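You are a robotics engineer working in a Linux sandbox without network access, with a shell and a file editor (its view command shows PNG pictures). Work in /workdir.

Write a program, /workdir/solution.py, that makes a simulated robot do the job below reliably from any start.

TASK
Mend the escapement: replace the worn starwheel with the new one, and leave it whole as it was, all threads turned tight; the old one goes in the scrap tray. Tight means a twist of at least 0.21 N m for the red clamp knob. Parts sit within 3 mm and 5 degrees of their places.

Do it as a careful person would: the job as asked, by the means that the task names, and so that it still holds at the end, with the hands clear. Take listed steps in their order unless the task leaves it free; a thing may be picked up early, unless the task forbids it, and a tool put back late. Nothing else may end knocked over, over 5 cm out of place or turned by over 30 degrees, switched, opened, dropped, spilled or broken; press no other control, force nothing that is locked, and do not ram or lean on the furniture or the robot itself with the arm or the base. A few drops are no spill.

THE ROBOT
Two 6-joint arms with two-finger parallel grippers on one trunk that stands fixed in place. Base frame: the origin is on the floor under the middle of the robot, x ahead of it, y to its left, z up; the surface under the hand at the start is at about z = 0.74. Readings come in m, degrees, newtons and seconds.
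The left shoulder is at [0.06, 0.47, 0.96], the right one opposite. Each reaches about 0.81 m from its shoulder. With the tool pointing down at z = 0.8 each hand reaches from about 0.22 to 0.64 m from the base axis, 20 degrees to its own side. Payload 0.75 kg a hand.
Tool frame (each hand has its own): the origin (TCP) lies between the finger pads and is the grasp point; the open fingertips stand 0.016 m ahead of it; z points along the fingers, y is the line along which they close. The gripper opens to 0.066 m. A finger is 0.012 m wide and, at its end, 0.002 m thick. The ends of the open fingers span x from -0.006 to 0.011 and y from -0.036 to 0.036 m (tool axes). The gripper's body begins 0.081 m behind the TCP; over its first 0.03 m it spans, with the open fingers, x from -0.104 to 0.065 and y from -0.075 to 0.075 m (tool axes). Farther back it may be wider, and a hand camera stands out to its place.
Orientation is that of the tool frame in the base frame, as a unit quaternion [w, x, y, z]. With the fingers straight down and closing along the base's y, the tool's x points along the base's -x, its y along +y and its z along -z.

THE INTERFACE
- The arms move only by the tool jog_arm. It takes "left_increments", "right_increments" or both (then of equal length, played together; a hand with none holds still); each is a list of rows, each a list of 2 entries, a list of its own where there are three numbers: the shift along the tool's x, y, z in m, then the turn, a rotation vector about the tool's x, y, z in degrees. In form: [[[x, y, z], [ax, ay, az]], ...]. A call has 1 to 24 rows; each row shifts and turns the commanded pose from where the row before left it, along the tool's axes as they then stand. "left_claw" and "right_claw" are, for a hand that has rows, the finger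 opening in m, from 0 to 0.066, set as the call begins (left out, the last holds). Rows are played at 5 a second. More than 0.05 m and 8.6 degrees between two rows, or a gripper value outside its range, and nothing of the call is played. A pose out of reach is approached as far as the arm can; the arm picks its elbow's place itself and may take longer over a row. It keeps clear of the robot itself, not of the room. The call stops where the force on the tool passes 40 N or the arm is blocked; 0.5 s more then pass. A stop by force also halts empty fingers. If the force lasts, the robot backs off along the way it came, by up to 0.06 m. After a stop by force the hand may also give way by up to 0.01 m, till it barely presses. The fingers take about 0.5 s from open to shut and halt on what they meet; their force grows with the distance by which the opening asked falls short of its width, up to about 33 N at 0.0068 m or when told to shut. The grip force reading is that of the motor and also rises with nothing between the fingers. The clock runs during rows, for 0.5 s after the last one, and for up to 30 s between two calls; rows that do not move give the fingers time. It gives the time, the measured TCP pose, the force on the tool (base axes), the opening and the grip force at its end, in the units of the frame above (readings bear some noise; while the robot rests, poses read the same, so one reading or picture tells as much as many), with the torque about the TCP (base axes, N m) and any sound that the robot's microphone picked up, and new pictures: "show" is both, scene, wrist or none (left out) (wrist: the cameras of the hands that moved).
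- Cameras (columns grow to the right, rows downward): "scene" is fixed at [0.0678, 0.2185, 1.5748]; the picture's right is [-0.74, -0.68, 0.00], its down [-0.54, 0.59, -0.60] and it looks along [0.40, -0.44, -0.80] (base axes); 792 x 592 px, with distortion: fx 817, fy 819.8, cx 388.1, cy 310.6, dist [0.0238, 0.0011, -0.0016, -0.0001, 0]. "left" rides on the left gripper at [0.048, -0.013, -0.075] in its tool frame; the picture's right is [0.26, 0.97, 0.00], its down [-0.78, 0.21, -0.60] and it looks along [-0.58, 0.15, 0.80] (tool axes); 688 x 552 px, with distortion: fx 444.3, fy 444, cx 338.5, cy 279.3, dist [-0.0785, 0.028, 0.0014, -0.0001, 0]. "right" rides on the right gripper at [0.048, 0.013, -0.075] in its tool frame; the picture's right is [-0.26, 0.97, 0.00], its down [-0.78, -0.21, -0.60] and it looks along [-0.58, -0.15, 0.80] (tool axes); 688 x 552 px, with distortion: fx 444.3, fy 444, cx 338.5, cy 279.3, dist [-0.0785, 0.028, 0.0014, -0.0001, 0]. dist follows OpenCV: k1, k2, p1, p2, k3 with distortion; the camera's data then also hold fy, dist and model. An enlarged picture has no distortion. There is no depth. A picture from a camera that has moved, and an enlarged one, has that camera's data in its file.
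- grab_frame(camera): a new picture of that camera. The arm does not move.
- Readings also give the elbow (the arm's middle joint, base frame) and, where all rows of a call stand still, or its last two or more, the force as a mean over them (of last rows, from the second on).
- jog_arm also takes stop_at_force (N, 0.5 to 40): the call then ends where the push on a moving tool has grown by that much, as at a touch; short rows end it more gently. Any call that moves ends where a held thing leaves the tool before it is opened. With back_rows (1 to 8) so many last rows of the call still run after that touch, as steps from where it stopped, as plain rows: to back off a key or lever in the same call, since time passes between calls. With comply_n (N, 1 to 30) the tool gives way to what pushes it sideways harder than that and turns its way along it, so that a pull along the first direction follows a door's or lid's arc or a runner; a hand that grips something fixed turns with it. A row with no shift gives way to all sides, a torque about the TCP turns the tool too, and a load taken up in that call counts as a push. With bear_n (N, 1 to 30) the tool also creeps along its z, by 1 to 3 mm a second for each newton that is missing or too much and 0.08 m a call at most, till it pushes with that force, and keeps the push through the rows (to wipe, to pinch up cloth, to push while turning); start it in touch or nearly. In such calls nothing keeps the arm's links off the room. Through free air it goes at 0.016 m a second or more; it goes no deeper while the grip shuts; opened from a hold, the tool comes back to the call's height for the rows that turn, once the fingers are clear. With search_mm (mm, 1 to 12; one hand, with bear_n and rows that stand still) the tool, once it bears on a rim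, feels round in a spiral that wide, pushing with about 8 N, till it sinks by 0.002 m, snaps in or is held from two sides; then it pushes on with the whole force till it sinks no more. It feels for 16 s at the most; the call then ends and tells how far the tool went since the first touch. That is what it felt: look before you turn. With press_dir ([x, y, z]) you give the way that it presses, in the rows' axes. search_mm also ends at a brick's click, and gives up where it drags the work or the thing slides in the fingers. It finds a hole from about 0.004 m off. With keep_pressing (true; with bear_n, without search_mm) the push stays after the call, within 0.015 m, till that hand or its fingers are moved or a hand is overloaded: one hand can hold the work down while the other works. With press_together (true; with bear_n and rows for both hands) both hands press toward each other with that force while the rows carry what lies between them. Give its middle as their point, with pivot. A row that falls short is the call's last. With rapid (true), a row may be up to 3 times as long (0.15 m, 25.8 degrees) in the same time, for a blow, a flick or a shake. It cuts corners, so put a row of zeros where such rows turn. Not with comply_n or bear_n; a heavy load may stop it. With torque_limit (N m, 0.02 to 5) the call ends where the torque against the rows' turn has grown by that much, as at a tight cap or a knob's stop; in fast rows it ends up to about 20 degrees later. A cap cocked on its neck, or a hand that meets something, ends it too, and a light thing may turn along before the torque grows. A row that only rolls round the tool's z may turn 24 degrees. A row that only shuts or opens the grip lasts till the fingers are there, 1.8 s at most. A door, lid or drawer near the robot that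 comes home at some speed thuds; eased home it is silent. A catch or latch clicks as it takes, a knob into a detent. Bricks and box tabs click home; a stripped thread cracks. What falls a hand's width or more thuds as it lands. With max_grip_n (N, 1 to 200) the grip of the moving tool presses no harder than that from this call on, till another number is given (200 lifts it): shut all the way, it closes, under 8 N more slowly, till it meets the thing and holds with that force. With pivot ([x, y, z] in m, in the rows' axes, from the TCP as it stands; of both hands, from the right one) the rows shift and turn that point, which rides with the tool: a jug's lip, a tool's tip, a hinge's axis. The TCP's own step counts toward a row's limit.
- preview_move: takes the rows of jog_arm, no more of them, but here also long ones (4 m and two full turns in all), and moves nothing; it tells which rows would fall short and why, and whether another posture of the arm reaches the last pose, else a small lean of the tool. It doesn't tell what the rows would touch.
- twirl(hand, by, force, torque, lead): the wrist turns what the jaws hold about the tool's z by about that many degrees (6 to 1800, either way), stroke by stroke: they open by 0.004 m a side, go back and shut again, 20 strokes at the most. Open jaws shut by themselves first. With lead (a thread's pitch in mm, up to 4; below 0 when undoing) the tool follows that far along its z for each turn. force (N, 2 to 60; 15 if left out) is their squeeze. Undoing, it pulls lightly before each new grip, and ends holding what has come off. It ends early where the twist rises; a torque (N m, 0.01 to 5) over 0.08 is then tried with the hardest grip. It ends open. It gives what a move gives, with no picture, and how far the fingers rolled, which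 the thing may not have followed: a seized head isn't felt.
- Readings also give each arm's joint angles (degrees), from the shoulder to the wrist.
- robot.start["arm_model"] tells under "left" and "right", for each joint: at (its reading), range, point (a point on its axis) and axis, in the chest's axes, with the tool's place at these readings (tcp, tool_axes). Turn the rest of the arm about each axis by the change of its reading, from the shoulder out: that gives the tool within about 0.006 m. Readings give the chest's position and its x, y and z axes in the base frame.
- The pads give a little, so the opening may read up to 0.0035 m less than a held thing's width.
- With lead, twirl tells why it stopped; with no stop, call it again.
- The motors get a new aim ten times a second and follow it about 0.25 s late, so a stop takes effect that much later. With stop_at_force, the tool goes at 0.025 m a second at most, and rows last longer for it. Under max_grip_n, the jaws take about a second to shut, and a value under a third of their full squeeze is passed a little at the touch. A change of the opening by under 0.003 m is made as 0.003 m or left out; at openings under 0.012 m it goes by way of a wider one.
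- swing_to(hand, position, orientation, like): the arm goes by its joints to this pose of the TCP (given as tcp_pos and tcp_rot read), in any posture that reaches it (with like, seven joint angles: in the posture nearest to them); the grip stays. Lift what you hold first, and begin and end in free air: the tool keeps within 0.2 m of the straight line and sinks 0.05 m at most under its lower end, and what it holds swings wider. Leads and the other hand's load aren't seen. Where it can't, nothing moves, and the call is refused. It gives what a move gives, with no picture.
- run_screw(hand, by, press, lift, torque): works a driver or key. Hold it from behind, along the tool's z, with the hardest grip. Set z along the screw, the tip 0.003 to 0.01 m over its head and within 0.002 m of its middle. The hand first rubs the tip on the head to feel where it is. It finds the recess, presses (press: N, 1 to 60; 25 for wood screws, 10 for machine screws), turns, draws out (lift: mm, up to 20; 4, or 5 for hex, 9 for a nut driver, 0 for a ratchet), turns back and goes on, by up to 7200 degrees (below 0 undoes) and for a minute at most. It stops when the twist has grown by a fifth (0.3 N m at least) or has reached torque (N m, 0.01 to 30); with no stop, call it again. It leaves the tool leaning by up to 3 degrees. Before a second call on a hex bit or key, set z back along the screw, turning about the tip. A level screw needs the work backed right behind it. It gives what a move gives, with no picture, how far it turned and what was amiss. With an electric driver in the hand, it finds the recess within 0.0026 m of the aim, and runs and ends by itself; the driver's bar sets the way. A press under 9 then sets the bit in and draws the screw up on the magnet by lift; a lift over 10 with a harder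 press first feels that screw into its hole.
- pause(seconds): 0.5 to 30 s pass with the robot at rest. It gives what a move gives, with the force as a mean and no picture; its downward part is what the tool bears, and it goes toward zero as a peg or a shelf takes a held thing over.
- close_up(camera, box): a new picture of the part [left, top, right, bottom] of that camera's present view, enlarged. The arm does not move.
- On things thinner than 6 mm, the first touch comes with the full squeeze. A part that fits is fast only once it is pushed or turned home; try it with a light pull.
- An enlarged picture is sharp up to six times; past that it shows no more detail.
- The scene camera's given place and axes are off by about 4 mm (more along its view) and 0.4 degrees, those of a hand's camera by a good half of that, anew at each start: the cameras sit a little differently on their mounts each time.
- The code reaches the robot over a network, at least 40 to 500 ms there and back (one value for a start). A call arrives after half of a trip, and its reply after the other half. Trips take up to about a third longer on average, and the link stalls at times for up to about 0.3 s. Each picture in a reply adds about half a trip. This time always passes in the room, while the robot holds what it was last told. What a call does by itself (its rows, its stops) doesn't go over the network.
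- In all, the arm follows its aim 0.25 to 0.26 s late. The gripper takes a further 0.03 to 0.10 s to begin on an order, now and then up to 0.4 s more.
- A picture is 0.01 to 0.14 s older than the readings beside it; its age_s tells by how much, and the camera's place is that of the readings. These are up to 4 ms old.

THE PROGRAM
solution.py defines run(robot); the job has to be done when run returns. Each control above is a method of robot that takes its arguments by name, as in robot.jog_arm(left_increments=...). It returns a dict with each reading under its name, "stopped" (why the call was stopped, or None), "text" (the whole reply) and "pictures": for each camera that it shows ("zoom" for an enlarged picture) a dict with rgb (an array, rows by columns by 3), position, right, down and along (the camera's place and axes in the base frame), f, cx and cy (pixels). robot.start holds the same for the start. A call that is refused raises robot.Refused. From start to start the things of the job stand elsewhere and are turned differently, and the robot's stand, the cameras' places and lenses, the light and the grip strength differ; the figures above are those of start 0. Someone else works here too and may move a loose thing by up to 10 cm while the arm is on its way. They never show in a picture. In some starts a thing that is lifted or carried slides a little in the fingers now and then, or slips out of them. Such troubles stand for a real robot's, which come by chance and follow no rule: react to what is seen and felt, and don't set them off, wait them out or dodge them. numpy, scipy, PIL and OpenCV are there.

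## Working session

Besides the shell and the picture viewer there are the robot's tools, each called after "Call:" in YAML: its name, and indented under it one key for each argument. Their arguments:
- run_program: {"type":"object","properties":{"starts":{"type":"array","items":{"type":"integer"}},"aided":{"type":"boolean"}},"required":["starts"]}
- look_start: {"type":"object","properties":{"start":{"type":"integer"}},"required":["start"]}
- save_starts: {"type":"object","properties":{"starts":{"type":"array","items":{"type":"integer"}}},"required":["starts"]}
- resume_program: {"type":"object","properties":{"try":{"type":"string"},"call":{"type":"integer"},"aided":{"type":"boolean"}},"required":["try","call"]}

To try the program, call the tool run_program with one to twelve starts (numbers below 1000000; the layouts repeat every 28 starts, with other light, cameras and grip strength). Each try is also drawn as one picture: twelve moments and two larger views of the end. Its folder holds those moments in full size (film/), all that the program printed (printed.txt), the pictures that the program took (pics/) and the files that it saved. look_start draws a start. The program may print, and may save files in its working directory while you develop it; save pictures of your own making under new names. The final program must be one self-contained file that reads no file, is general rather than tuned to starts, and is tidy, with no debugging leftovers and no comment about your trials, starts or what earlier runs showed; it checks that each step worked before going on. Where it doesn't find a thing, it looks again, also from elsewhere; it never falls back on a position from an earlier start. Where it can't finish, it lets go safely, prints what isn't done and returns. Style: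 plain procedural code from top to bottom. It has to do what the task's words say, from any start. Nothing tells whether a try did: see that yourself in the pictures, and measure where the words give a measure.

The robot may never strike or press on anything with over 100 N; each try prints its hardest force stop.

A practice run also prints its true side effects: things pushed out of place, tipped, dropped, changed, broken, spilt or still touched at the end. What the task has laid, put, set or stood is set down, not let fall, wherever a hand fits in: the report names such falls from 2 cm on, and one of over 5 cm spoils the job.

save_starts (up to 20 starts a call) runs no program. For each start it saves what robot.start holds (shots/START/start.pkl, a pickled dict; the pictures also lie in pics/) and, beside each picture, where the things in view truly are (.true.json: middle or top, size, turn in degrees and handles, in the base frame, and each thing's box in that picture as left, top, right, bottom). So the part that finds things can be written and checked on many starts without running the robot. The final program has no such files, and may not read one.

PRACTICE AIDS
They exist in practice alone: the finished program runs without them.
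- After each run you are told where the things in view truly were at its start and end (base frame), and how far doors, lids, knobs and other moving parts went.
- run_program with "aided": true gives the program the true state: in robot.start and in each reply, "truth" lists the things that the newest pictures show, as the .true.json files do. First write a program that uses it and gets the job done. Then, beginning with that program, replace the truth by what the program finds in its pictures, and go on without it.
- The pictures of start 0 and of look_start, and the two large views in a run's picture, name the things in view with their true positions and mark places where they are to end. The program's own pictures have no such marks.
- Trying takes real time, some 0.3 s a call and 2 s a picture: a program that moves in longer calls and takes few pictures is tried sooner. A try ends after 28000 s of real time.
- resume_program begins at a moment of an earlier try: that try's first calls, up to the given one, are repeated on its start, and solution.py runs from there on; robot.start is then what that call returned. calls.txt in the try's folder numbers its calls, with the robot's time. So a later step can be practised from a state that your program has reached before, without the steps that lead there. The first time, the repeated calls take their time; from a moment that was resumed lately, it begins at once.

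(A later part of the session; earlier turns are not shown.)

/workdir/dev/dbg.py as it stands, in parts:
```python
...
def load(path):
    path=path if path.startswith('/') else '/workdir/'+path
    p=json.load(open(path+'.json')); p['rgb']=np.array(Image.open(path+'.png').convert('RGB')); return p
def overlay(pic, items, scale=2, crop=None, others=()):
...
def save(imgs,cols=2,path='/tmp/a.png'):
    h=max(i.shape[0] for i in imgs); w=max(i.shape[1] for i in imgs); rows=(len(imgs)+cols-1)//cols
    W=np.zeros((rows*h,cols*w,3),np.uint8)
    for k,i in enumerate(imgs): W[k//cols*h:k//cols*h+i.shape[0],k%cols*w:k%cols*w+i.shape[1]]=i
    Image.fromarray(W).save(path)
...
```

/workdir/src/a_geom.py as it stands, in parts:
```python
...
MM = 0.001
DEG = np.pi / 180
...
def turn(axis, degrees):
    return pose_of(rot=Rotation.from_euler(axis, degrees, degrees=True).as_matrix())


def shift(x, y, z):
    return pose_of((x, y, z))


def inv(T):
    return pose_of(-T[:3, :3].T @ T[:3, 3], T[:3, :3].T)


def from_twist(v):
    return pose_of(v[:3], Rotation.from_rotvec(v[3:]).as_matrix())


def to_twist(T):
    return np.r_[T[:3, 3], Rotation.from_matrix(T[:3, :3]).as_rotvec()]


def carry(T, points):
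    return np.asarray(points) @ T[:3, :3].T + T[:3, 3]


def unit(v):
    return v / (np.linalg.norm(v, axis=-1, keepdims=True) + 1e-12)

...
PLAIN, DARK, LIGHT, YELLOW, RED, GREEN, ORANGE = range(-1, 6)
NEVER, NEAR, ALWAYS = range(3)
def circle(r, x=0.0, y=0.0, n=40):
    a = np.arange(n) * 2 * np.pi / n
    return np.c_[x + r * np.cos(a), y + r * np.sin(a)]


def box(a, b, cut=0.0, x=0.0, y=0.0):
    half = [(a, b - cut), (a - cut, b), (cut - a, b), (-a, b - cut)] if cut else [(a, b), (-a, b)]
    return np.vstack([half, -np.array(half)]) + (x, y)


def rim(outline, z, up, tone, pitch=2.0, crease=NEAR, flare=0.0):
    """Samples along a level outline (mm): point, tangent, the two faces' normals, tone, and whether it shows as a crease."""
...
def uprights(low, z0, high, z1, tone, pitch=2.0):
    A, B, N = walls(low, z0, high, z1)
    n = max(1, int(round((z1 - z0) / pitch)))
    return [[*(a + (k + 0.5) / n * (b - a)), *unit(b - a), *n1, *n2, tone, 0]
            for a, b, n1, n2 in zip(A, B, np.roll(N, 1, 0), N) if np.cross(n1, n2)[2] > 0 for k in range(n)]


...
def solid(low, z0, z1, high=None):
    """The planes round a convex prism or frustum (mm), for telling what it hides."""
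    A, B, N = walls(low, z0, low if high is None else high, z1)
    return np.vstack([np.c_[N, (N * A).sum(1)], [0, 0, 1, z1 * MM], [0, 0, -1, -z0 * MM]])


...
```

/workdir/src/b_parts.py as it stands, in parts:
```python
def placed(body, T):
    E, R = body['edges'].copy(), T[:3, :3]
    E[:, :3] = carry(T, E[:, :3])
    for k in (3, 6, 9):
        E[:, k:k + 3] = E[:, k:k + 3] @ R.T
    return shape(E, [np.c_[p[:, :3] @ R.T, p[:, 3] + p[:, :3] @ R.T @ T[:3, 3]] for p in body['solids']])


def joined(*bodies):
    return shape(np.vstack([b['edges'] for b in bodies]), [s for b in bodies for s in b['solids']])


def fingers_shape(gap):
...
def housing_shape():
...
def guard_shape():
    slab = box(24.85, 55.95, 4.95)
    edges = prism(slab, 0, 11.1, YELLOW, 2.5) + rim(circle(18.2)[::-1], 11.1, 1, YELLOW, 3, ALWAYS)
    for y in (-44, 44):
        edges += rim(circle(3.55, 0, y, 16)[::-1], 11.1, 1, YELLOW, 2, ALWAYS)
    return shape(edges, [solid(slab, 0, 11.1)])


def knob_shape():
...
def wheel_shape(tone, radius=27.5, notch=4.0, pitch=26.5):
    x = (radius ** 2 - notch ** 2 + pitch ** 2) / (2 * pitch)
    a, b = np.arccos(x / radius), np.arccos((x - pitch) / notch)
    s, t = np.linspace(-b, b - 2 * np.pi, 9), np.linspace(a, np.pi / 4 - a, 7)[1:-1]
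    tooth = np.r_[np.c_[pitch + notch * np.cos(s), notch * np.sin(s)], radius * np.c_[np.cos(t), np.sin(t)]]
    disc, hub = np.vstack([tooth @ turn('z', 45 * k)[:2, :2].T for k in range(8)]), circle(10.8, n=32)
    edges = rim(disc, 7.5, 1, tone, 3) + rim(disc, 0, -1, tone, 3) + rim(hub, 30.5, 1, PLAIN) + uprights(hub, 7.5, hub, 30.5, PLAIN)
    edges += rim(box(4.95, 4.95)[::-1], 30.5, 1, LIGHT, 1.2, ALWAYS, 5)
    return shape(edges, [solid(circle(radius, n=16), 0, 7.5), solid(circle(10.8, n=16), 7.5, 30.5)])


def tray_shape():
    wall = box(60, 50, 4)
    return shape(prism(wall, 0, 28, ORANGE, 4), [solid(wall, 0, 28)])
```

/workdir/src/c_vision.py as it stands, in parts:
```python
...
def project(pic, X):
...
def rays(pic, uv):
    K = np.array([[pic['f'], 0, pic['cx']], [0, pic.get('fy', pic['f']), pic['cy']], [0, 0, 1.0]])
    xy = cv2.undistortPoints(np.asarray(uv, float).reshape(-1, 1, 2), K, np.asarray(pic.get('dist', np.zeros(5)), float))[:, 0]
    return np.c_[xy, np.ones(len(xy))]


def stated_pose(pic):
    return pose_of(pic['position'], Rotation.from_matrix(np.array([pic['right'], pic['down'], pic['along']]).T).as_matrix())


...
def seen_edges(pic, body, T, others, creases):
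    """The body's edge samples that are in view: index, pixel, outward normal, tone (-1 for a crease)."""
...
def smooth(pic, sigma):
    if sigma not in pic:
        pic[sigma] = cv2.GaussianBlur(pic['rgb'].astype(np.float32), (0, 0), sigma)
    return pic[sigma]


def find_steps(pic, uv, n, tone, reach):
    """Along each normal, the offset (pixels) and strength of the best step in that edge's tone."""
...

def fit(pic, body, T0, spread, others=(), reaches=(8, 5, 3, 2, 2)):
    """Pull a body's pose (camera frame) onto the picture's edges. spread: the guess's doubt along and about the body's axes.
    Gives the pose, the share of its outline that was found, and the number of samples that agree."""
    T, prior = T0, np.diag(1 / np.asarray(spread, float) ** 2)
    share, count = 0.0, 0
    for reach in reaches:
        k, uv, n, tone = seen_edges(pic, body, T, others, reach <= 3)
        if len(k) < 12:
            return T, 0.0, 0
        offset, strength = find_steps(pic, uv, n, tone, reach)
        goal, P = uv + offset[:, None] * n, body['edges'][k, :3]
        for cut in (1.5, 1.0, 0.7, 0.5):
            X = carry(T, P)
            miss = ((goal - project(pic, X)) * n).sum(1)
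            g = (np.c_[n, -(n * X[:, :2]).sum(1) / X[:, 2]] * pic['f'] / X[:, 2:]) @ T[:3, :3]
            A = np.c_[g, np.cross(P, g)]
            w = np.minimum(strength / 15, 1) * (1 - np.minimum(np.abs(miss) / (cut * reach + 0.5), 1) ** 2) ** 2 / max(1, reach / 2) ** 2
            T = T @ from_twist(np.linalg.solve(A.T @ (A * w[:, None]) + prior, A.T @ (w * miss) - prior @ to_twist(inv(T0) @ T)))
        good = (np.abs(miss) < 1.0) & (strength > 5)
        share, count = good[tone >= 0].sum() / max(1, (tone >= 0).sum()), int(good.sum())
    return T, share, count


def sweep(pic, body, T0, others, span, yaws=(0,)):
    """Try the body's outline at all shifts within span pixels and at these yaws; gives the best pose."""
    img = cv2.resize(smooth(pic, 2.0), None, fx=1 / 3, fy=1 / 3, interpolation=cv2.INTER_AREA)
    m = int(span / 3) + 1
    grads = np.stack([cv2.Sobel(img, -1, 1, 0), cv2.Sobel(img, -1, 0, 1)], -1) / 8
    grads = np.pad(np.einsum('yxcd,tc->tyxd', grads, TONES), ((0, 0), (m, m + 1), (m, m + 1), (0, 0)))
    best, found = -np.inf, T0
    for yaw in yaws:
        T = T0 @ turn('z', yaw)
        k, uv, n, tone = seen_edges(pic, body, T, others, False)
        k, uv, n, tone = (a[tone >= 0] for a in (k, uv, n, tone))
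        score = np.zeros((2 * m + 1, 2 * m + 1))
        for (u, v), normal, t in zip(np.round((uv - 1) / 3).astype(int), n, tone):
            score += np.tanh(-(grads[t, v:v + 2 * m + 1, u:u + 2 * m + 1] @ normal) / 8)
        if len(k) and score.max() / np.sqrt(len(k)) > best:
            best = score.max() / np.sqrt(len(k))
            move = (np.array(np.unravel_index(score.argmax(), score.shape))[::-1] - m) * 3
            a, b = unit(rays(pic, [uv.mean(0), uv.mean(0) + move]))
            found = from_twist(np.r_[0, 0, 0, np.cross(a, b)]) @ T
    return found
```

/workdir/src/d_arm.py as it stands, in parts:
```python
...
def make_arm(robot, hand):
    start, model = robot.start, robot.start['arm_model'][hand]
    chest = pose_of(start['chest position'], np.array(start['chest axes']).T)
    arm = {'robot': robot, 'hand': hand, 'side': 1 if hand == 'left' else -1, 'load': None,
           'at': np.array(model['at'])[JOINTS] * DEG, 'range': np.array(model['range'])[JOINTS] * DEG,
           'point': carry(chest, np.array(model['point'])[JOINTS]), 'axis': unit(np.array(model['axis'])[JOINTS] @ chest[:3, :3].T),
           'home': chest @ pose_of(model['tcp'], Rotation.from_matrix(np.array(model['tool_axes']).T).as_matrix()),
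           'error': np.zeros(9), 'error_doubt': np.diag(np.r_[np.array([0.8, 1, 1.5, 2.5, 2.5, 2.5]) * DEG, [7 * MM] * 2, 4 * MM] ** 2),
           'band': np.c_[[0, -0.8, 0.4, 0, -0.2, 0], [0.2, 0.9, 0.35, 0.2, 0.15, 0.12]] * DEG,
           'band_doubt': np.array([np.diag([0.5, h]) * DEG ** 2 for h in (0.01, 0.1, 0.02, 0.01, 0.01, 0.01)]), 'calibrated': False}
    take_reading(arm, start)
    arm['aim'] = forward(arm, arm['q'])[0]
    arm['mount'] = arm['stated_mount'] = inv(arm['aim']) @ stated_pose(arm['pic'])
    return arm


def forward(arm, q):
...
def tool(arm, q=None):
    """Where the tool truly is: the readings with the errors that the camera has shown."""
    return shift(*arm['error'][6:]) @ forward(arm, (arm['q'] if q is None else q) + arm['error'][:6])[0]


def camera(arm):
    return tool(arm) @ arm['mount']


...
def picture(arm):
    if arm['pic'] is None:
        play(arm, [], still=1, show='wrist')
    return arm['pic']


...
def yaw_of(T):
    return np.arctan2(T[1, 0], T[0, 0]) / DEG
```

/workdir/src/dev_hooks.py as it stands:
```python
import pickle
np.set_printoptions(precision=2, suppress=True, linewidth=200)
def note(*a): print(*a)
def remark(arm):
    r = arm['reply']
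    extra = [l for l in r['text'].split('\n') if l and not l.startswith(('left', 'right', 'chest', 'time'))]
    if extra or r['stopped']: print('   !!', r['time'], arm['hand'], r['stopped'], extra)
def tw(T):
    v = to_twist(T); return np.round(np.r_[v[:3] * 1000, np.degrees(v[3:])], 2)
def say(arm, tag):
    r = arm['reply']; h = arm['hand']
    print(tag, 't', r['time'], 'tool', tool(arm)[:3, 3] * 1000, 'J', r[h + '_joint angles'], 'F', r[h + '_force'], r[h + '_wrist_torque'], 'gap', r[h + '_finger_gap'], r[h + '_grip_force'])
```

View /tmp/a.png

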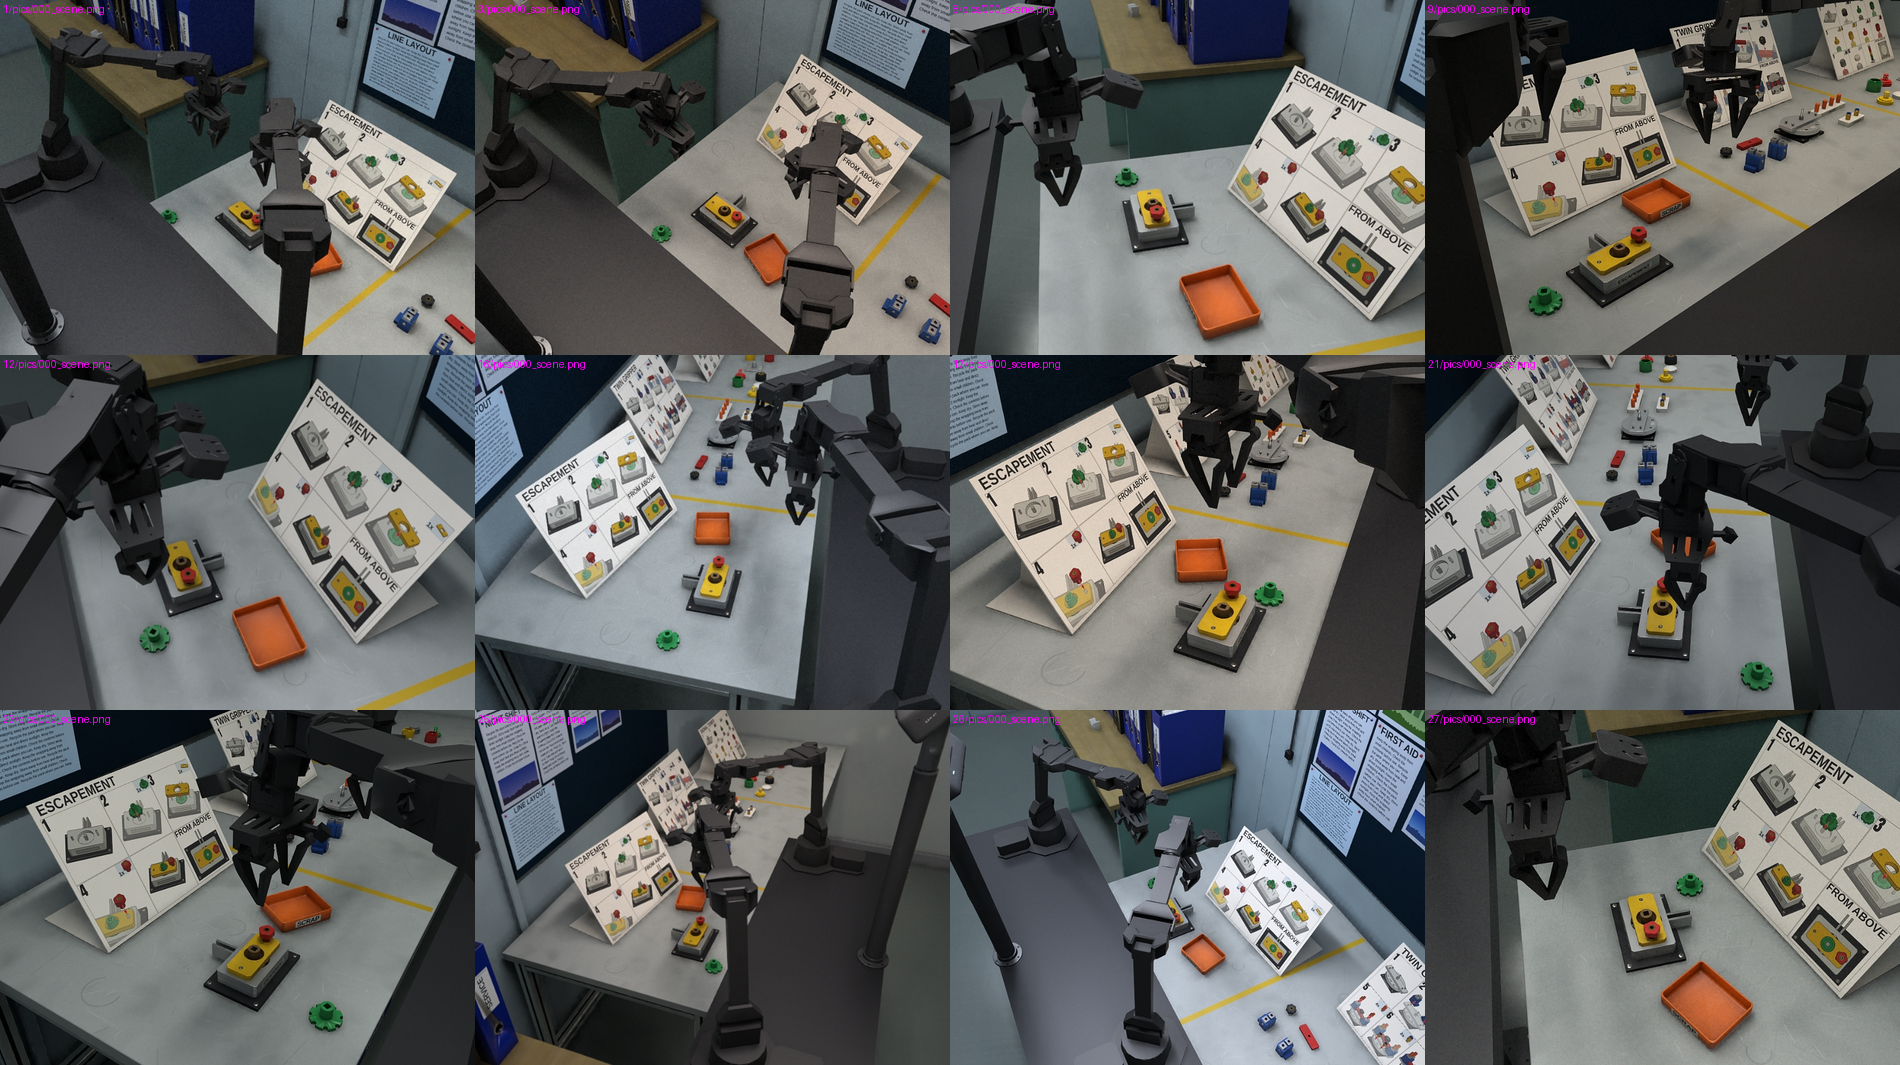

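```bash
cd /workdir; cat > /tmp/leaf.py <<'EOF'
import json, pickle, glob, numpy as np
for s in range(28):
    th={}
    for f in glob.glob(f'shots/{s}/pics/*.true.json'):
        for t in json.load(open(f))['things']:
            if t['name']=='leaflet' and t['centre'][1]<-0.45: continue
            th[t['name']]=t
    L=th.get('leaflet'); 
    if not L: print(s,'none'); continue
    a=np.radians(L['yaw']); u=np.array([np.cos(a),np.sin(a)]); n=np.array([-u[1],u[0]]); n*=np.sign(n[0])
    c=np.array(L['centre'][:2])-n*L['size'][1]/2
    def d(P):
        P=np.array(P[:2])-c; return np.round([-(P@n), abs(P@u)-0.21],3)
    st=pickle.load(open(f'shots/{s}/start.pkl','rb'))
    print(s,L['yaw'],'E',d(th['yellow guard']['centre']),'N',d(th['new starwheel']['centre']) if 'new starwheel' in th else None,'T',d(th['scrap tray']['centre']) if 'scrap tray' in th else None, np.round(st['left_tcp_pos'],2), np.round(st['right_tcp_pos'],2))
EOF
python /tmp/leaf.py
```

```text
0 -76.0 E [ 0.176 -0.048] N [0.124 0.079] T [ 0.202 -0.177] [0.33 0.12 1.05] [ 0.46 -0.29  1.  ]
1 -91.0 E [ 0.199 -0.051] N [0.364 0.111] T [ 0.124 -0.161] [0.33 0.12 1.03] [ 0.32 -0.14  1.05]
2 none
3 none
4 -92.0 E [ 0.209 -0.161] N [0.197 0.011] T [ 0.212 -0.068] [0.35 0.07 0.97] [ 0.34 -0.24  0.99]
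5 none
6 -100.0 E [ 0.221 -0.103] N [ 0.389 -0.074] T [ 0.109 -0.122] [0.27 0.09 1.08] [ 0.38 -0.17  0.97]
7 -95.0 E [ 0.145 -0.195] N [ 0.269 -0.073] T [ 0.099 -0.013] [0.32 0.15 1.05] [ 0.31 -0.17  1.05]
8 none
9 -86.0 E [ 0.196 -0.058] N [0.171 0.084] T [ 0.088 -0.162] [0.35 0.29 1.1 ] [ 0.35 -0.07  0.97]
10 -97.0 E [ 0.2   -0.156] N [ 0.216 -0.081] T [0.128 0.064] [0.33 0.13 1.04] [ 0.32 -0.16  1.08]
11 none
12 -84.0 E [ 0.218 -0.135] N [ 0.322 -0.181] T [ 0.134 -0.09 ] [0.35 0.07 0.97] [ 0.3  -0.19  1.1 ]
13 none
14 none
15 -81.0 E [ 0.172 -0.1  ] N [0.128 0.09 ] T [ 0.191 -0.123] [0.34 0.24 1.07] [ 0.35 -0.04  1.01]
16 none
17 none
18 none
19 none
20 -106.0 E [ 0.214 -0.139] N [ 0.222 -0.116] T [0.164 0.076] [0.27 0.1  1.06] [ 0.38 -0.18  1.01]
21 -104.0 E [ 0.213 -0.18 ] N [ 0.404 -0.182] T [0.181 0.045] [0.39 0.14 0.97] [ 0.32 -0.16  1.1 ]
22 none
23 none
24 -100.0 E [ 0.24  -0.135] N [0.175 0.026] T [ 0.198 -0.058] [0.34 0.11 1.05] [ 0.37 -0.2   1.02]
25 -101.0 E [ 0.226 -0.155] N [ 0.335 -0.085] T [ 0.095 -0.083] [0.27 0.09 1.06] [ 0.31 -0.17  1.06]
26 -82.0 E [ 0.167 -0.023] N [0.126 0.148] T [ 0.164 -0.205] [0.27 0.09 1.07] [ 0.31 -0.17  1.1 ]
27 none
```

```bash
cd /workdir; python - <<'EOF'
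s=open('src/c_vision.py').read()
a=s.index('def fit('); b=s.index('def sweep(')
s=s[:a]+'''def fit(pic, body, T0, doubt, others=(), start=None, reaches=(8, 5, 3, 2, 2)):
    """Pull a body's pose (camera frame) onto the picture's edges. doubt: the guess's covariance along and about the body's axes.
    Gives the pose, the doubt left, the share of the outline that was found and the number of samples that agree."""
    T, prior = T0 if start is None else start, np.linalg.inv(doubt)
    for reach in reaches:
        k, uv, n, tone = seen_edges(pic, body, T, others, reach <= 3)
        if len(k) < 12:
            return {'pose': T0, 'doubt': doubt, 'share': 0.0, 'count': 0}
        offset, strength = find_steps(pic, uv, n, tone, reach)
        goal, P = uv + offset[:, None] * n, body['edges'][k, :3]
        for cut in (1.5, 1.0, 0.7, 0.5):
            X = carry(T, P)
            miss = ((goal - project(pic, X)) * n).sum(1)
            g = (np.c_[n, -(n * X[:, :2]).sum(1) / X[:, 2]] * pic['f'] / X[:, 2:]) @ T[:3, :3]
            A = np.c_[g, np.cross(P, g)]
            w = np.minimum(strength / 15, 1) * (1 - np.minimum(np.abs(miss) / (cut * reach + 0.5), 1) ** 2) ** 2 / max(2, reach / 2) ** 2
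            known = A.T @ (A * w[:, None]) + prior
            T = T @ from_twist(np.linalg.solve(known, A.T @ (w * miss) - prior @ to_twist(inv(T0) @ T)))
    good = (np.abs(miss) < 1.0) & (strength > 5)
    return {'pose': T, 'doubt': np.linalg.inv(known), 'share': good[tone >= 0].sum() / max(1, (tone >= 0).sum()), 'count': int(good.sum())}


'''+s[b:]+'''

def colours(pic):
    """Hue, saturation and brightness, with the picture's greys made neutral and 1 bright."""
    if 'hsv' not in pic:
        greys = smooth(pic, 0.7)[::6, ::6].reshape(-1, 3)
        greys = greys[(greys.min(1) > 0.7 * greys.max(1)) & (greys.max(1) > 70) & (greys.max(1) < 245)]
        white = np.median(greys, 0) if len(greys) > 200 else np.full(3, 130)
        pic['hsv'] = cv2.cvtColor((smooth(pic, 0.7) / white).astype(np.float32), cv2.COLOR_RGB2HSV)
    return pic['hsv']


def patches(pic, C, hue, z):
    """Where patches of a hue lie if they are at the height z, and their areas (square metres)."""
    h, s, v = cv2.split(colours(pic))
    mask = (((h - hue[0]) % 360 < hue[1] - hue[0]) & (s > hue[2]) & (v > 0.15)).astype(np.uint8)
    mask = cv2.morphologyEx(cv2.morphologyEx(mask, cv2.MORPH_OPEN, np.ones((3, 3))), cv2.MORPH_CLOSE, np.ones((7, 7)))
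    _, _, stats, middles = cv2.connectedComponentsWithStats(mask)
    found = []
    for pixels, middle in zip(stats[1:, 4], middles[1:]):
        ray = C[:3, :3] @ rays(pic, middle)[0]
        depth = (z - C[2, 3]) / min(ray[2], -1e-6)
        if pixels > 25 and 0 < depth < 2:
            found.append((C[:3, 3] + depth * ray, pixels * (depth / pic['f']) ** 2))
    return found
'''
open('src/c_vision.py','w').write(s)
s=open('src/a_geom.py').read()
s=s.replace('''def unit(v):''','''def spread(millimetres, degrees):
    return np.diag(np.r_[np.array(millimetres) * MM, np.array(degrees) * DEG] ** 2)


def unit(v):''')
open('src/a_geom.py','w').write(s)
s=open('src/b_parts.py').read()
s=s.replace("edges = rim(disc, 7.5, 1, tone, 3) + rim(disc, 0, -1, tone, 3) + rim(hub, 30.5, 1, PLAIN) + uprights(hub, 7.5, hub, 30.5, PLAIN)","edges = rim(disc, 7.6, 1, tone, 3, NEAR) + rim(hub, 30, 1, PLAIN) + uprights(hub, 7.6, hub, 30, PLAIN)")
s=s.replace("rim(box(4.95, 4.95)[::-1], 30.5,","rim(box(4.95, 4.95)[::-1], 30,").replace("0, 7.5), solid(circle(10.8, n=16), 7.5, 30.5)","0, 7.6), solid(circle(10.8, n=16), 7.6, 30)")
open('src/b_parts.py','w').write(s)
EOF
cat > dev/all.py <<'EOF'
for _f in ('a_geom','b_parts','c_vision','d_arm'): exec(open(f'/workdir/src/{_f}.py').read())
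exec(open('/workdir/src/dev_hooks.py').read()); exec(open('/workdir/dev/dbg.py').read())
EOF
cat > /tmp/t1.py <<'EOF'
exec(open('/workdir/dev/all.py').read())
imgs=[]
for f in ['002_left','011_left','012_zoom','003_zoom']:
    pic=load('runs/005_start0/pics/'+f); C=stated_pose(pic); body=wheel_shape(GREEN)
    ps=sorted(patches(pic,C,(120,152,0.4),0.755),key=lambda p:-p[1]); print(ps[:2])
    T0=inv(C)@shift(*ps[0][0][:2],0.74)
    z=pic['f']/444
    T=sweep(pic,body,T0,(),30*z,range(0,45,5))
    rs=[fit(pic,body,T@turn('z',a),spread([10,10,10],[4,4,20]),reaches=[int(r*max(1,z/2)) for r in (12,8,5,3,2,2)]) for a in (0,45)]
    print([(r['share'],r['count']) for r in rs]); r=max(rs,key=lambda r:r['count']); print(tw(C@r['pose']), np.sqrt(np.diag(r['doubt']))/np.r_[[MM]*3,[DEG]*3])
    uv=project(pic,r['pose'][None,:3,3])[0]
    imgs.append(overlay(pic,[(body,r['pose'])],1.3) if z>1.5 else overlay(pic,[(body,r['pose'])],3,(max(0,uv[0]-150),max(0,uv[1]-110),uv[0]+150,uv[1]+130)))
save(imgs)
EOF
python /tmp/t1.py
```

```text
[(array([0.45, 0.11, 0.76]), np.float64(0.001681551931691494))]
[(np.float64(0.6770833333333334), 141), (np.float64(0.8125), 152)]
[460.24 111.92 739.26   1.15  -1.02  81.68] [0.15 0.32 0.62 0.46 0.43 0.32]
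[(array([0.45, 0.11, 0.76]), np.float64(0.0014823941173052197))]
[(np.float64(0.6233766233766234), 138), (np.float64(0.7402597402597403), 146)]
[463.16 107.38 740.22   0.25  -1.77  81.48] [0.11 0.37 0.26 0.33 0.29 0.34]
[(array([0.45, 0.11, 0.76]), np.float64(0.0015691763068684463)), (array([0.43, 0.11, 0.76]), np.float64(2.9420034752747485e-07))]
[(np.float64(0.3717948717948718), 81), (np.float64(0.3333333333333333), 78)]
[461.57 107.59 741.54   0.72  -0.66  -7.86] [0.24 0.08 0.15 0.18 0.21 0.34]
[(array([0.45, 0.11, 0.76]), np.float64(0.0016818176225866116))]
[(np.float64(0.625), 129), (np.float64(0.7395833333333334), 141)]
[460.25 112.24 738.91   1.37  -1.22  81.67] [0.07 0.14 0.27 0.18 0.18 0.14]
```

View /tmp/a.png

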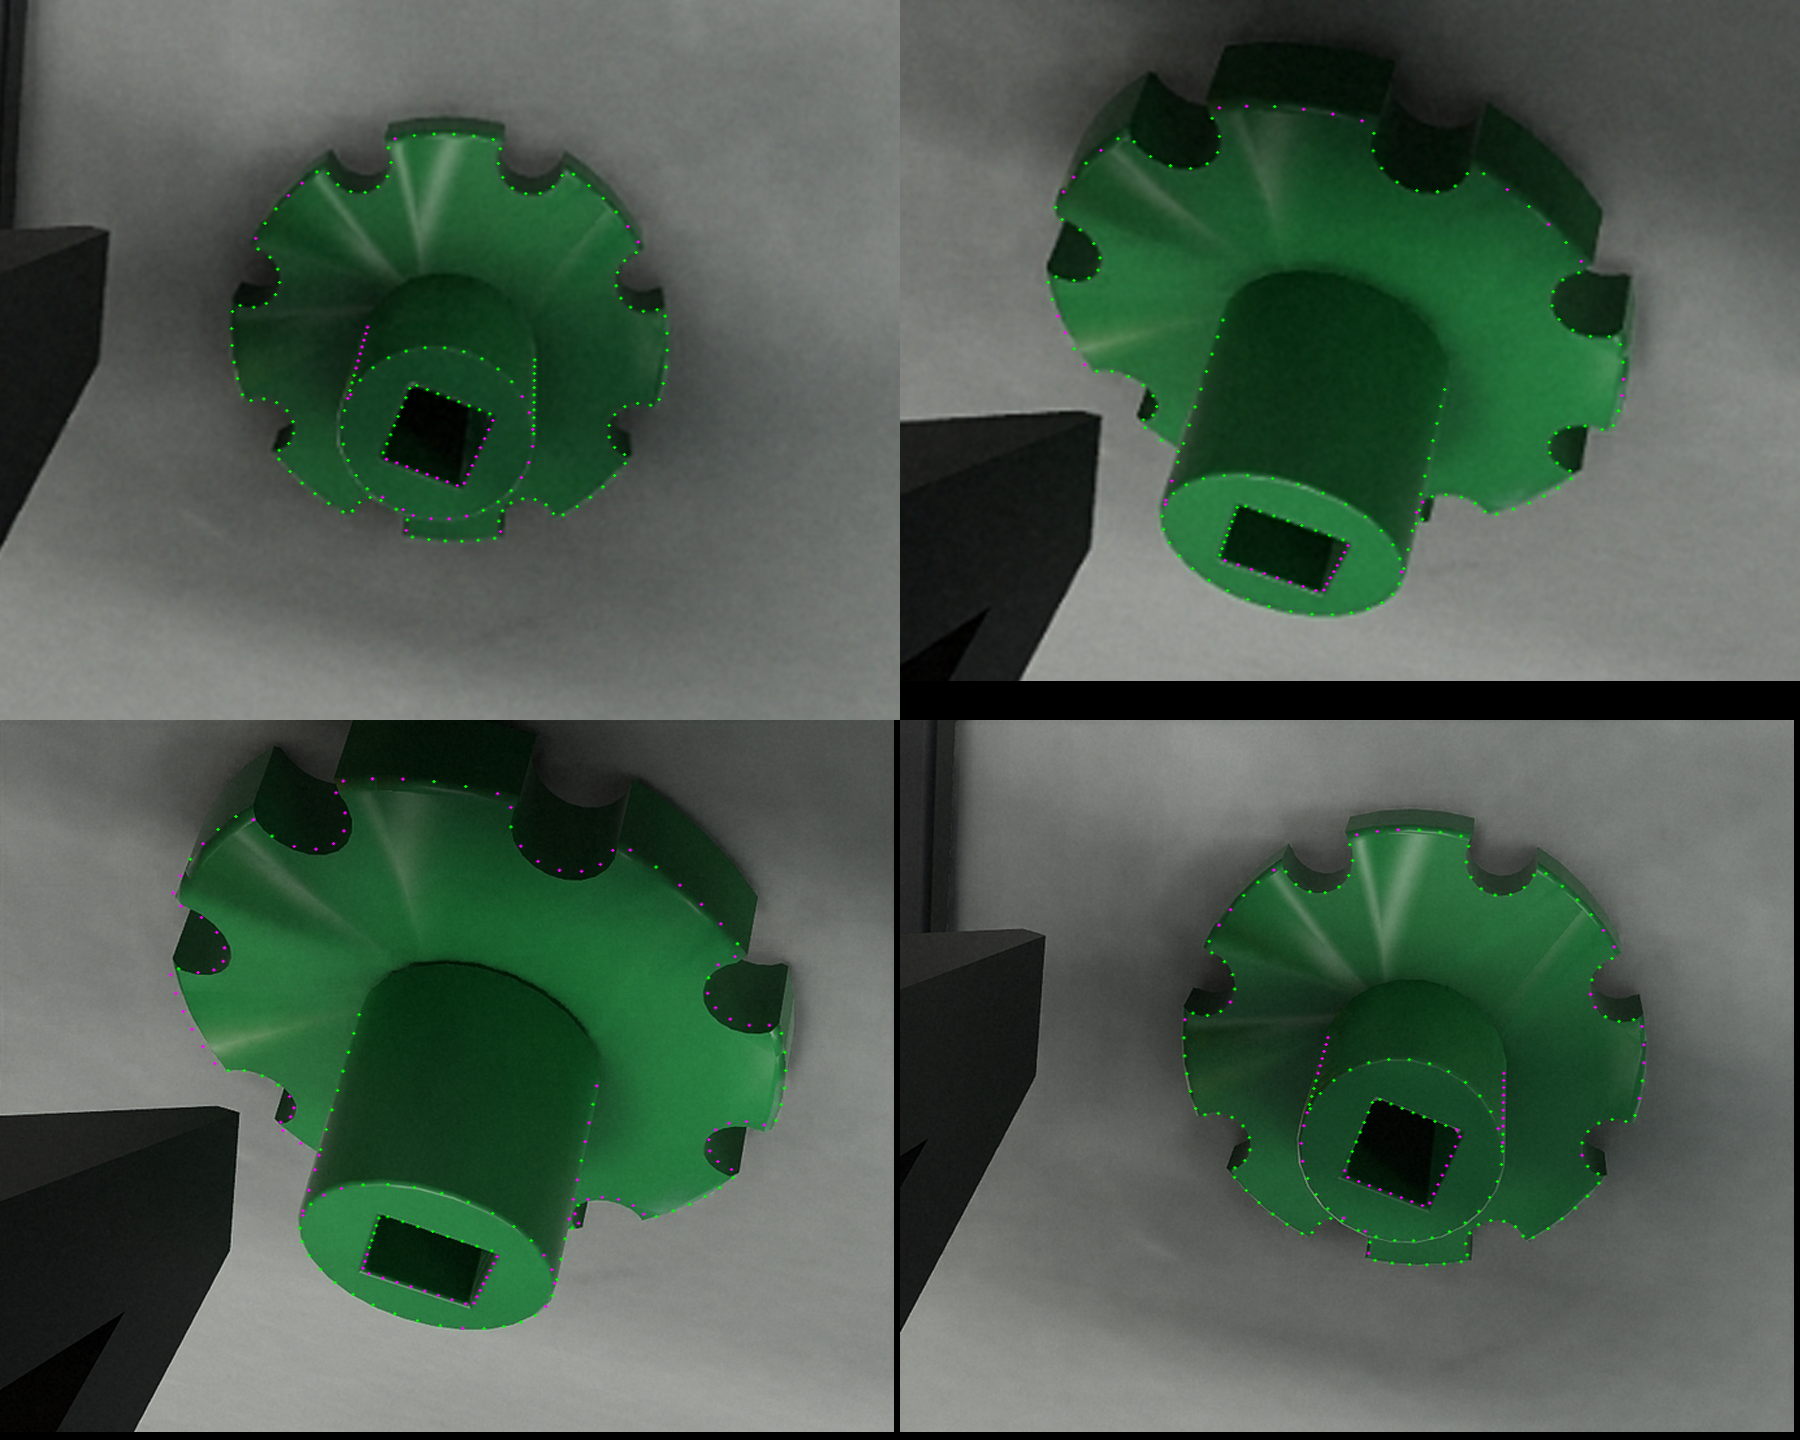

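```bash
cd /workdir; cat > src/e_look.py <<'EOF'

# ---------------------------------------------------------------- finding things


TABLE = 0.74
HOUSING, KNOB, GUARD, WORN, NEW, TRAY = 'housing', 'red clamp knob', 'yellow guard', 'worn starwheel', 'new starwheel', 'scrap tray'
WHEEL = {'size': (0.028, 0.028, 0.030), 'period': 90, 'twins': (0, 45), 'seat': shift(0, 0, 0.026), 'hold': (0.003, 0.0257), 'width': 0.0216, 'area': 2e-3}
PARTS = {
    HOUSING: {'body': housing_shape(), 'size': (0.058, 0.082, 0.060)},
    KNOB: {'body': knob_shape(), 'size': (0.015, 0.015, 0.025), 'hue': (-12, 9, 0.5), 'area': 7e-4, 'period': 72, 'twins': (0, 24, 48),
           'seat': shift(0, -0.044, 0.045), 'hold': (0, 0.0235), 'width': 0.0277},
    GUARD: {'body': guard_shape(), 'size': (0.025, 0.056, 0.011), 'hue': (37, 54, 0.58), 'area': 4.5e-3, 'period': 180, 'twins': (0,),
            'seat': shift(0, 0, 0.034), 'hold': (-0.005, 0.0177), 'width': 0.0497},
    WORN: {**WHEEL, 'body': wheel_shape(DARK), 'hue': (20, 38, 0.33)},
    NEW: {**WHEEL, 'body': wheel_shape(GREEN), 'hue': (120, 152, 0.38)},
    TRAY: {'body': tray_shape(), 'size': (0.060, 0.050, 0.028), 'hue': (11, 24, 0.55), 'area': 1.2e-2, 'period': 180, 'twins': (0,)}}


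def level(T, z):
    return shift(T[0, 3], T[1, 3], z) @ turn('z', yaw_of(T))


def screens(job, C, but, arm=None):
    """What may stand between a camera and a thing: the other things, and the hand's own fingers and load."""
    others = [(PARTS[name]['body'], inv(C) @ T, 0.3 * MM) for name, T in job['at'].items() if name not in but]
    if arm:
        others.append((fingers_shape(arm['gap']), inv(arm['mount']), 1 * MM))
        if arm['load'] and arm['load'] not in but:
            others.append((PARTS[arm['load']]['body'], inv(arm['mount']) @ arm['hold'], 1.5 * MM))
    return others


def calibrate(arm):
    """The camera's true place on the hand, from where it sees the fingers."""
    pic, body, T0 = picture(arm), fingers_shape(arm['gap']), inv(arm['mount'])
    first = arm['mount_doubt'][0, 0] > (2 * MM) ** 2
    seen = fit(pic, body, T0, arm['mount_doubt'], start=sweep(pic, body, T0, (), 24) if first else None)
    note('   mount', arm['hand'], pic['time_s'] if 'time_s' in pic else '', tw(arm['stated_mount'] @ seen['pose']), seen['share'], seen['count'])  # DEV
    if seen['share'] > 0.55:
        arm['mount'], arm['mount_doubt'] = inv(seen['pose']), seen['doubt'] + spread([0.3] * 3, [0.02] * 3)


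def sensitivity(arm, W):
    """How the arm's errors show in the pose at which its camera sees a thing at W."""
    J = np.c_[forward(arm, arm['q'] + arm['error'][:6])[1], np.eye(6)[:, :3]]
    return -np.vstack([W[:3, :3].T @ (J[:3] + np.cross(J[3:].T, W[:3, 3] - tool(arm)[:3, 3]).T), W[:3, :3].T @ J[3:]])


def learn(arm, W, doubt, seen):
    """Put the arm's errors right by a sighting of a level thing that was expected at W."""
    H = sensitivity(arm, W)
    gain = arm['error_doubt'] @ H.T @ np.linalg.inv(doubt)
    for _ in range(2):
        arm['error'] += gain @ to_twist(inv(W) @ camera(arm) @ seen['pose'])
    arm['error_doubt'] = arm['error_doubt'] - gain @ (doubt - seen['doubt']) @ gain.T


def whole_shape(job):
    return joined(PARTS[HOUSING]['body'], *[placed(PARTS[name]['body'], inv(job['at'][HOUSING]) @ job['at'][name]) for name in job['seated']])


def sight_housing(job, arm):
    """The housing is fixed to the table, so each sight of it tells where the hand truly is."""
    W, pic = job['at'][HOUSING], picture(arm)
    arm['error_doubt'] += np.diag(np.r_[[0.1 * DEG] * 6, [0.3 * MM] * 3] ** 2)
    H, C = sensitivity(arm, W), camera(arm)
    doubt, T0 = H @ arm['error_doubt'] @ H.T + spread([0.02] * 3, [0.02] * 3), inv(C) @ W
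    body, others = PARTS[HOUSING]['body'], screens(job, C, [HOUSING], arm)
    seen = fit(pic, body, T0, doubt, others)
    if seen['share'] < 0.6:
        whole, fixed = whole_shape(job), screens(job, C, [HOUSING, *job['seated']], arm)
        span = min(110, 15 + 3 * np.sqrt(np.trace(doubt[:2, :2])) * pic['f'] / max(T0[2, 3], 0.1))
        rough = fit(pic, whole, T0, 4 * doubt, fixed, sweep(pic, whole, T0, fixed, span, (-4, 0, 4)), (14, 10, 6, 4, 3))['pose']
        again = fit(pic, body, T0, 4 * doubt, screens(job, W @ inv(rough), [HOUSING], arm), rough)
        if again['count'] > seen['count']:
            seen, doubt, arm['error_doubt'] = again, 4 * doubt, 4 * arm['error_doubt']
    good = seen['share'] > 0.45 and seen['count'] > 35
    log(arm, HOUSING, seen, tw(inv(T0) @ seen['pose']), good)  # DEV
    if good:
        learn(arm, W, doubt, seen)
    return good


def best_fit(pic, name, T0, doubt, others):
    return max((fit(pic, PARTS[name]['body'], T0 @ turn('z', twin), doubt, others) for twin in PARTS[name]['twins']), key=lambda seen: seen['count'])


def candidates(job, name, pic, C, z):
    """Level poses at the patches of a thing's colour, those nearest to its last place first."""
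    part, near = PARTS[name], job['at'].get(name, job['at'].get(HOUSING, shift(0.4, 0, 0)))[:3, 3]
    places = [p for p, area in patches(pic, C, part['hue'], z + part['size'][2] / 2) if 0.15 < area / part['area'] < 2.5 and np.linalg.norm((p - near)[:2]) < 0.45]
    return [shift(p[0], p[1], z) for p in sorted(places, key=lambda p: np.linalg.norm((p - near)[:2]))[:4]]


def swept(pic, name, T0, others):
    part = PARTS[name]
    span = (0.004 + 0.5 * part['size'][1]) * pic['f'] / max(T0[2, 3], 0.08)
    return sweep(pic, part['body'], T0, others, span, np.arange(0, part['period'] / len(part['twins']), 6))


def sight(job, arm, name):
    """Find a standing part in the hand camera's picture: where it was, else at a patch of its colour."""
    pic, C, last = picture(arm), camera(arm), job['at'].get(name)
    z, seated = TABLE if last is None else last[2, 3], name in job['seated']
    others = screens(job, C, [name], arm)
    own = spread([1.5, 1.5, 3] if seated else [8, 8, 0.3], [0.3, 0.3, 10])
    for W in [last] * (last is not None) + [None]:
        guesses = [W] if W is not None else [] if seated else [level(C @ swept(pic, name, inv(C) @ T, others), z) for T in candidates(job, name, pic, C, z)]
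        for W in guesses:
            H = sensitivity(arm, W)
            doubt = H @ arm['error_doubt'] @ H.T + own
            seen = best_fit(pic, name, inv(C) @ W, doubt, others)
            good = seen['share'] > 0.55 and seen['count'] > 35
            log(arm, name, seen, tw(inv(W) @ C @ seen['pose']), good)  # DEV
            if good:
                if not seated:
                    learn(arm, level(C @ seen['pose'], z), doubt, seen)
                T = camera(arm) @ seen['pose']
                job['at'][name] = level(T, T[2, 3] if seated else z)
                return True
    return False


def sight_load(job, arm):
    """How the held part sits in the fingers."""
    name, pic = arm['load'], picture(arm)
    T0 = inv(arm['mount']) @ arm['hold']
    fingers = [(fingers_shape(arm['gap']), inv(arm['mount']), 1 * MM)]
    doubt = spread([2, 2, 2], [2, 2, 4])
    seen = fit(pic, PARTS[name]['body'], T0, doubt, fingers)
    if seen['share'] < 0.6:
        start = sweep(pic, PARTS[name]['body'], T0, fingers, 45, (-12, -6, 0, 6, 12))
        seen = max(seen, fit(pic, PARTS[name]['body'], T0, 9 * doubt, fingers, start, (14, 10, 6, 4, 3, 2, 2)), key=lambda s: s['count'])
    good = seen['share'] > 0.45 and seen['count'] > 30
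    log(arm, 'held ' + name, seen, tw(inv(T0) @ seen['pose']), good)  # DEV
    if good:
        arm['hold'] = arm['mount'] @ seen['pose']
    return good
EOF
python - <<'EOF'
s=open('/workdir/src/d_arm.py').read()
s=s.replace("'calibrated': False}","\n           'mount_doubt': spread([2.3] * 3, [0.23] * 3)}").replace("0.01)]), \n","0.01)]),\n")
s=s.replace("arm['mount'] = arm['stated_mount'] = inv(arm['aim']) @ stated_pose(arm['pic'])","arm['mount'] = inv(arm['aim']) @ stated_pose(arm['pic'])\n    arm['stated_mount'] = arm['mount']  # DEV")
open('/workdir/src/d_arm.py','w').write(s)
EOF
python -c "
import pickle;s=pickle.load(open('/workdir/shots/0/start.pkl','rb'));print(s.keys(), s['pictures']['left'].keys());print(s['arm_model']['left']['axis'],s['arm_model']['right']['axis'])"; cat /workdir/runs/005_start0/pics/003_zoom.json; ls /workdir/runs/005_start0
```

```text
dict_keys(['stopped', 'text', 'time', 'left_tcp_pos', 'left_tcp_rot', 'left_force', 'left_wrist_torque', 'left_finger_gap', 'left_grip_force', 'left_joint angles', 'left_elbow', 'right_tcp_pos', 'right_tcp_rot', 'right_force', 'right_wrist_torque', 'right_finger_gap', 'right_grip_force', 'right_joint angles', 'right_elbow', 'chest position', 'chest axes', 'pictures', 'arm_model']) dict_keys(['position', 'right', 'down', 'along', 'f', 'cx', 'cy', 'fy', 'dist', 'model', 'age_s', 'rgb'])
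[[0.0, 0.0, -1.0], [0.7894, 0.6139, 0.0], [0.0, 0.0, 0.0], [0.7894, 0.6139, 0.0], [-0.6129, 0.788, -0.0594], [0.7894, 0.6139, -0.0001], [0.0103, -0.0131, 0.9999]] [[0.0, 0.0, 1.0], [-0.4113, 0.9115, 0.0], [0.0, 0.0, 0.0], [-0.4113, 0.9115, 0.0], [0.9058, 0.4087, -0.1117], [-0.4115, 0.9114, -0.0023], [-0.0125, -0.0081, -0.9999]]
{"position": [0.3911, 0.1009, 0.9037], "right": [-0.2514, 0.9678, 0.0069], "down": [0.7767, 0.1976, 0.5981], "along": [0.5775, 0.1557, -0.8014], "f": 1075.3, "cx": 444.3, "cy": 512.0, "age_s": 0.041}calls.txt
film
film.png
pics
printed.txt
solution.py
```

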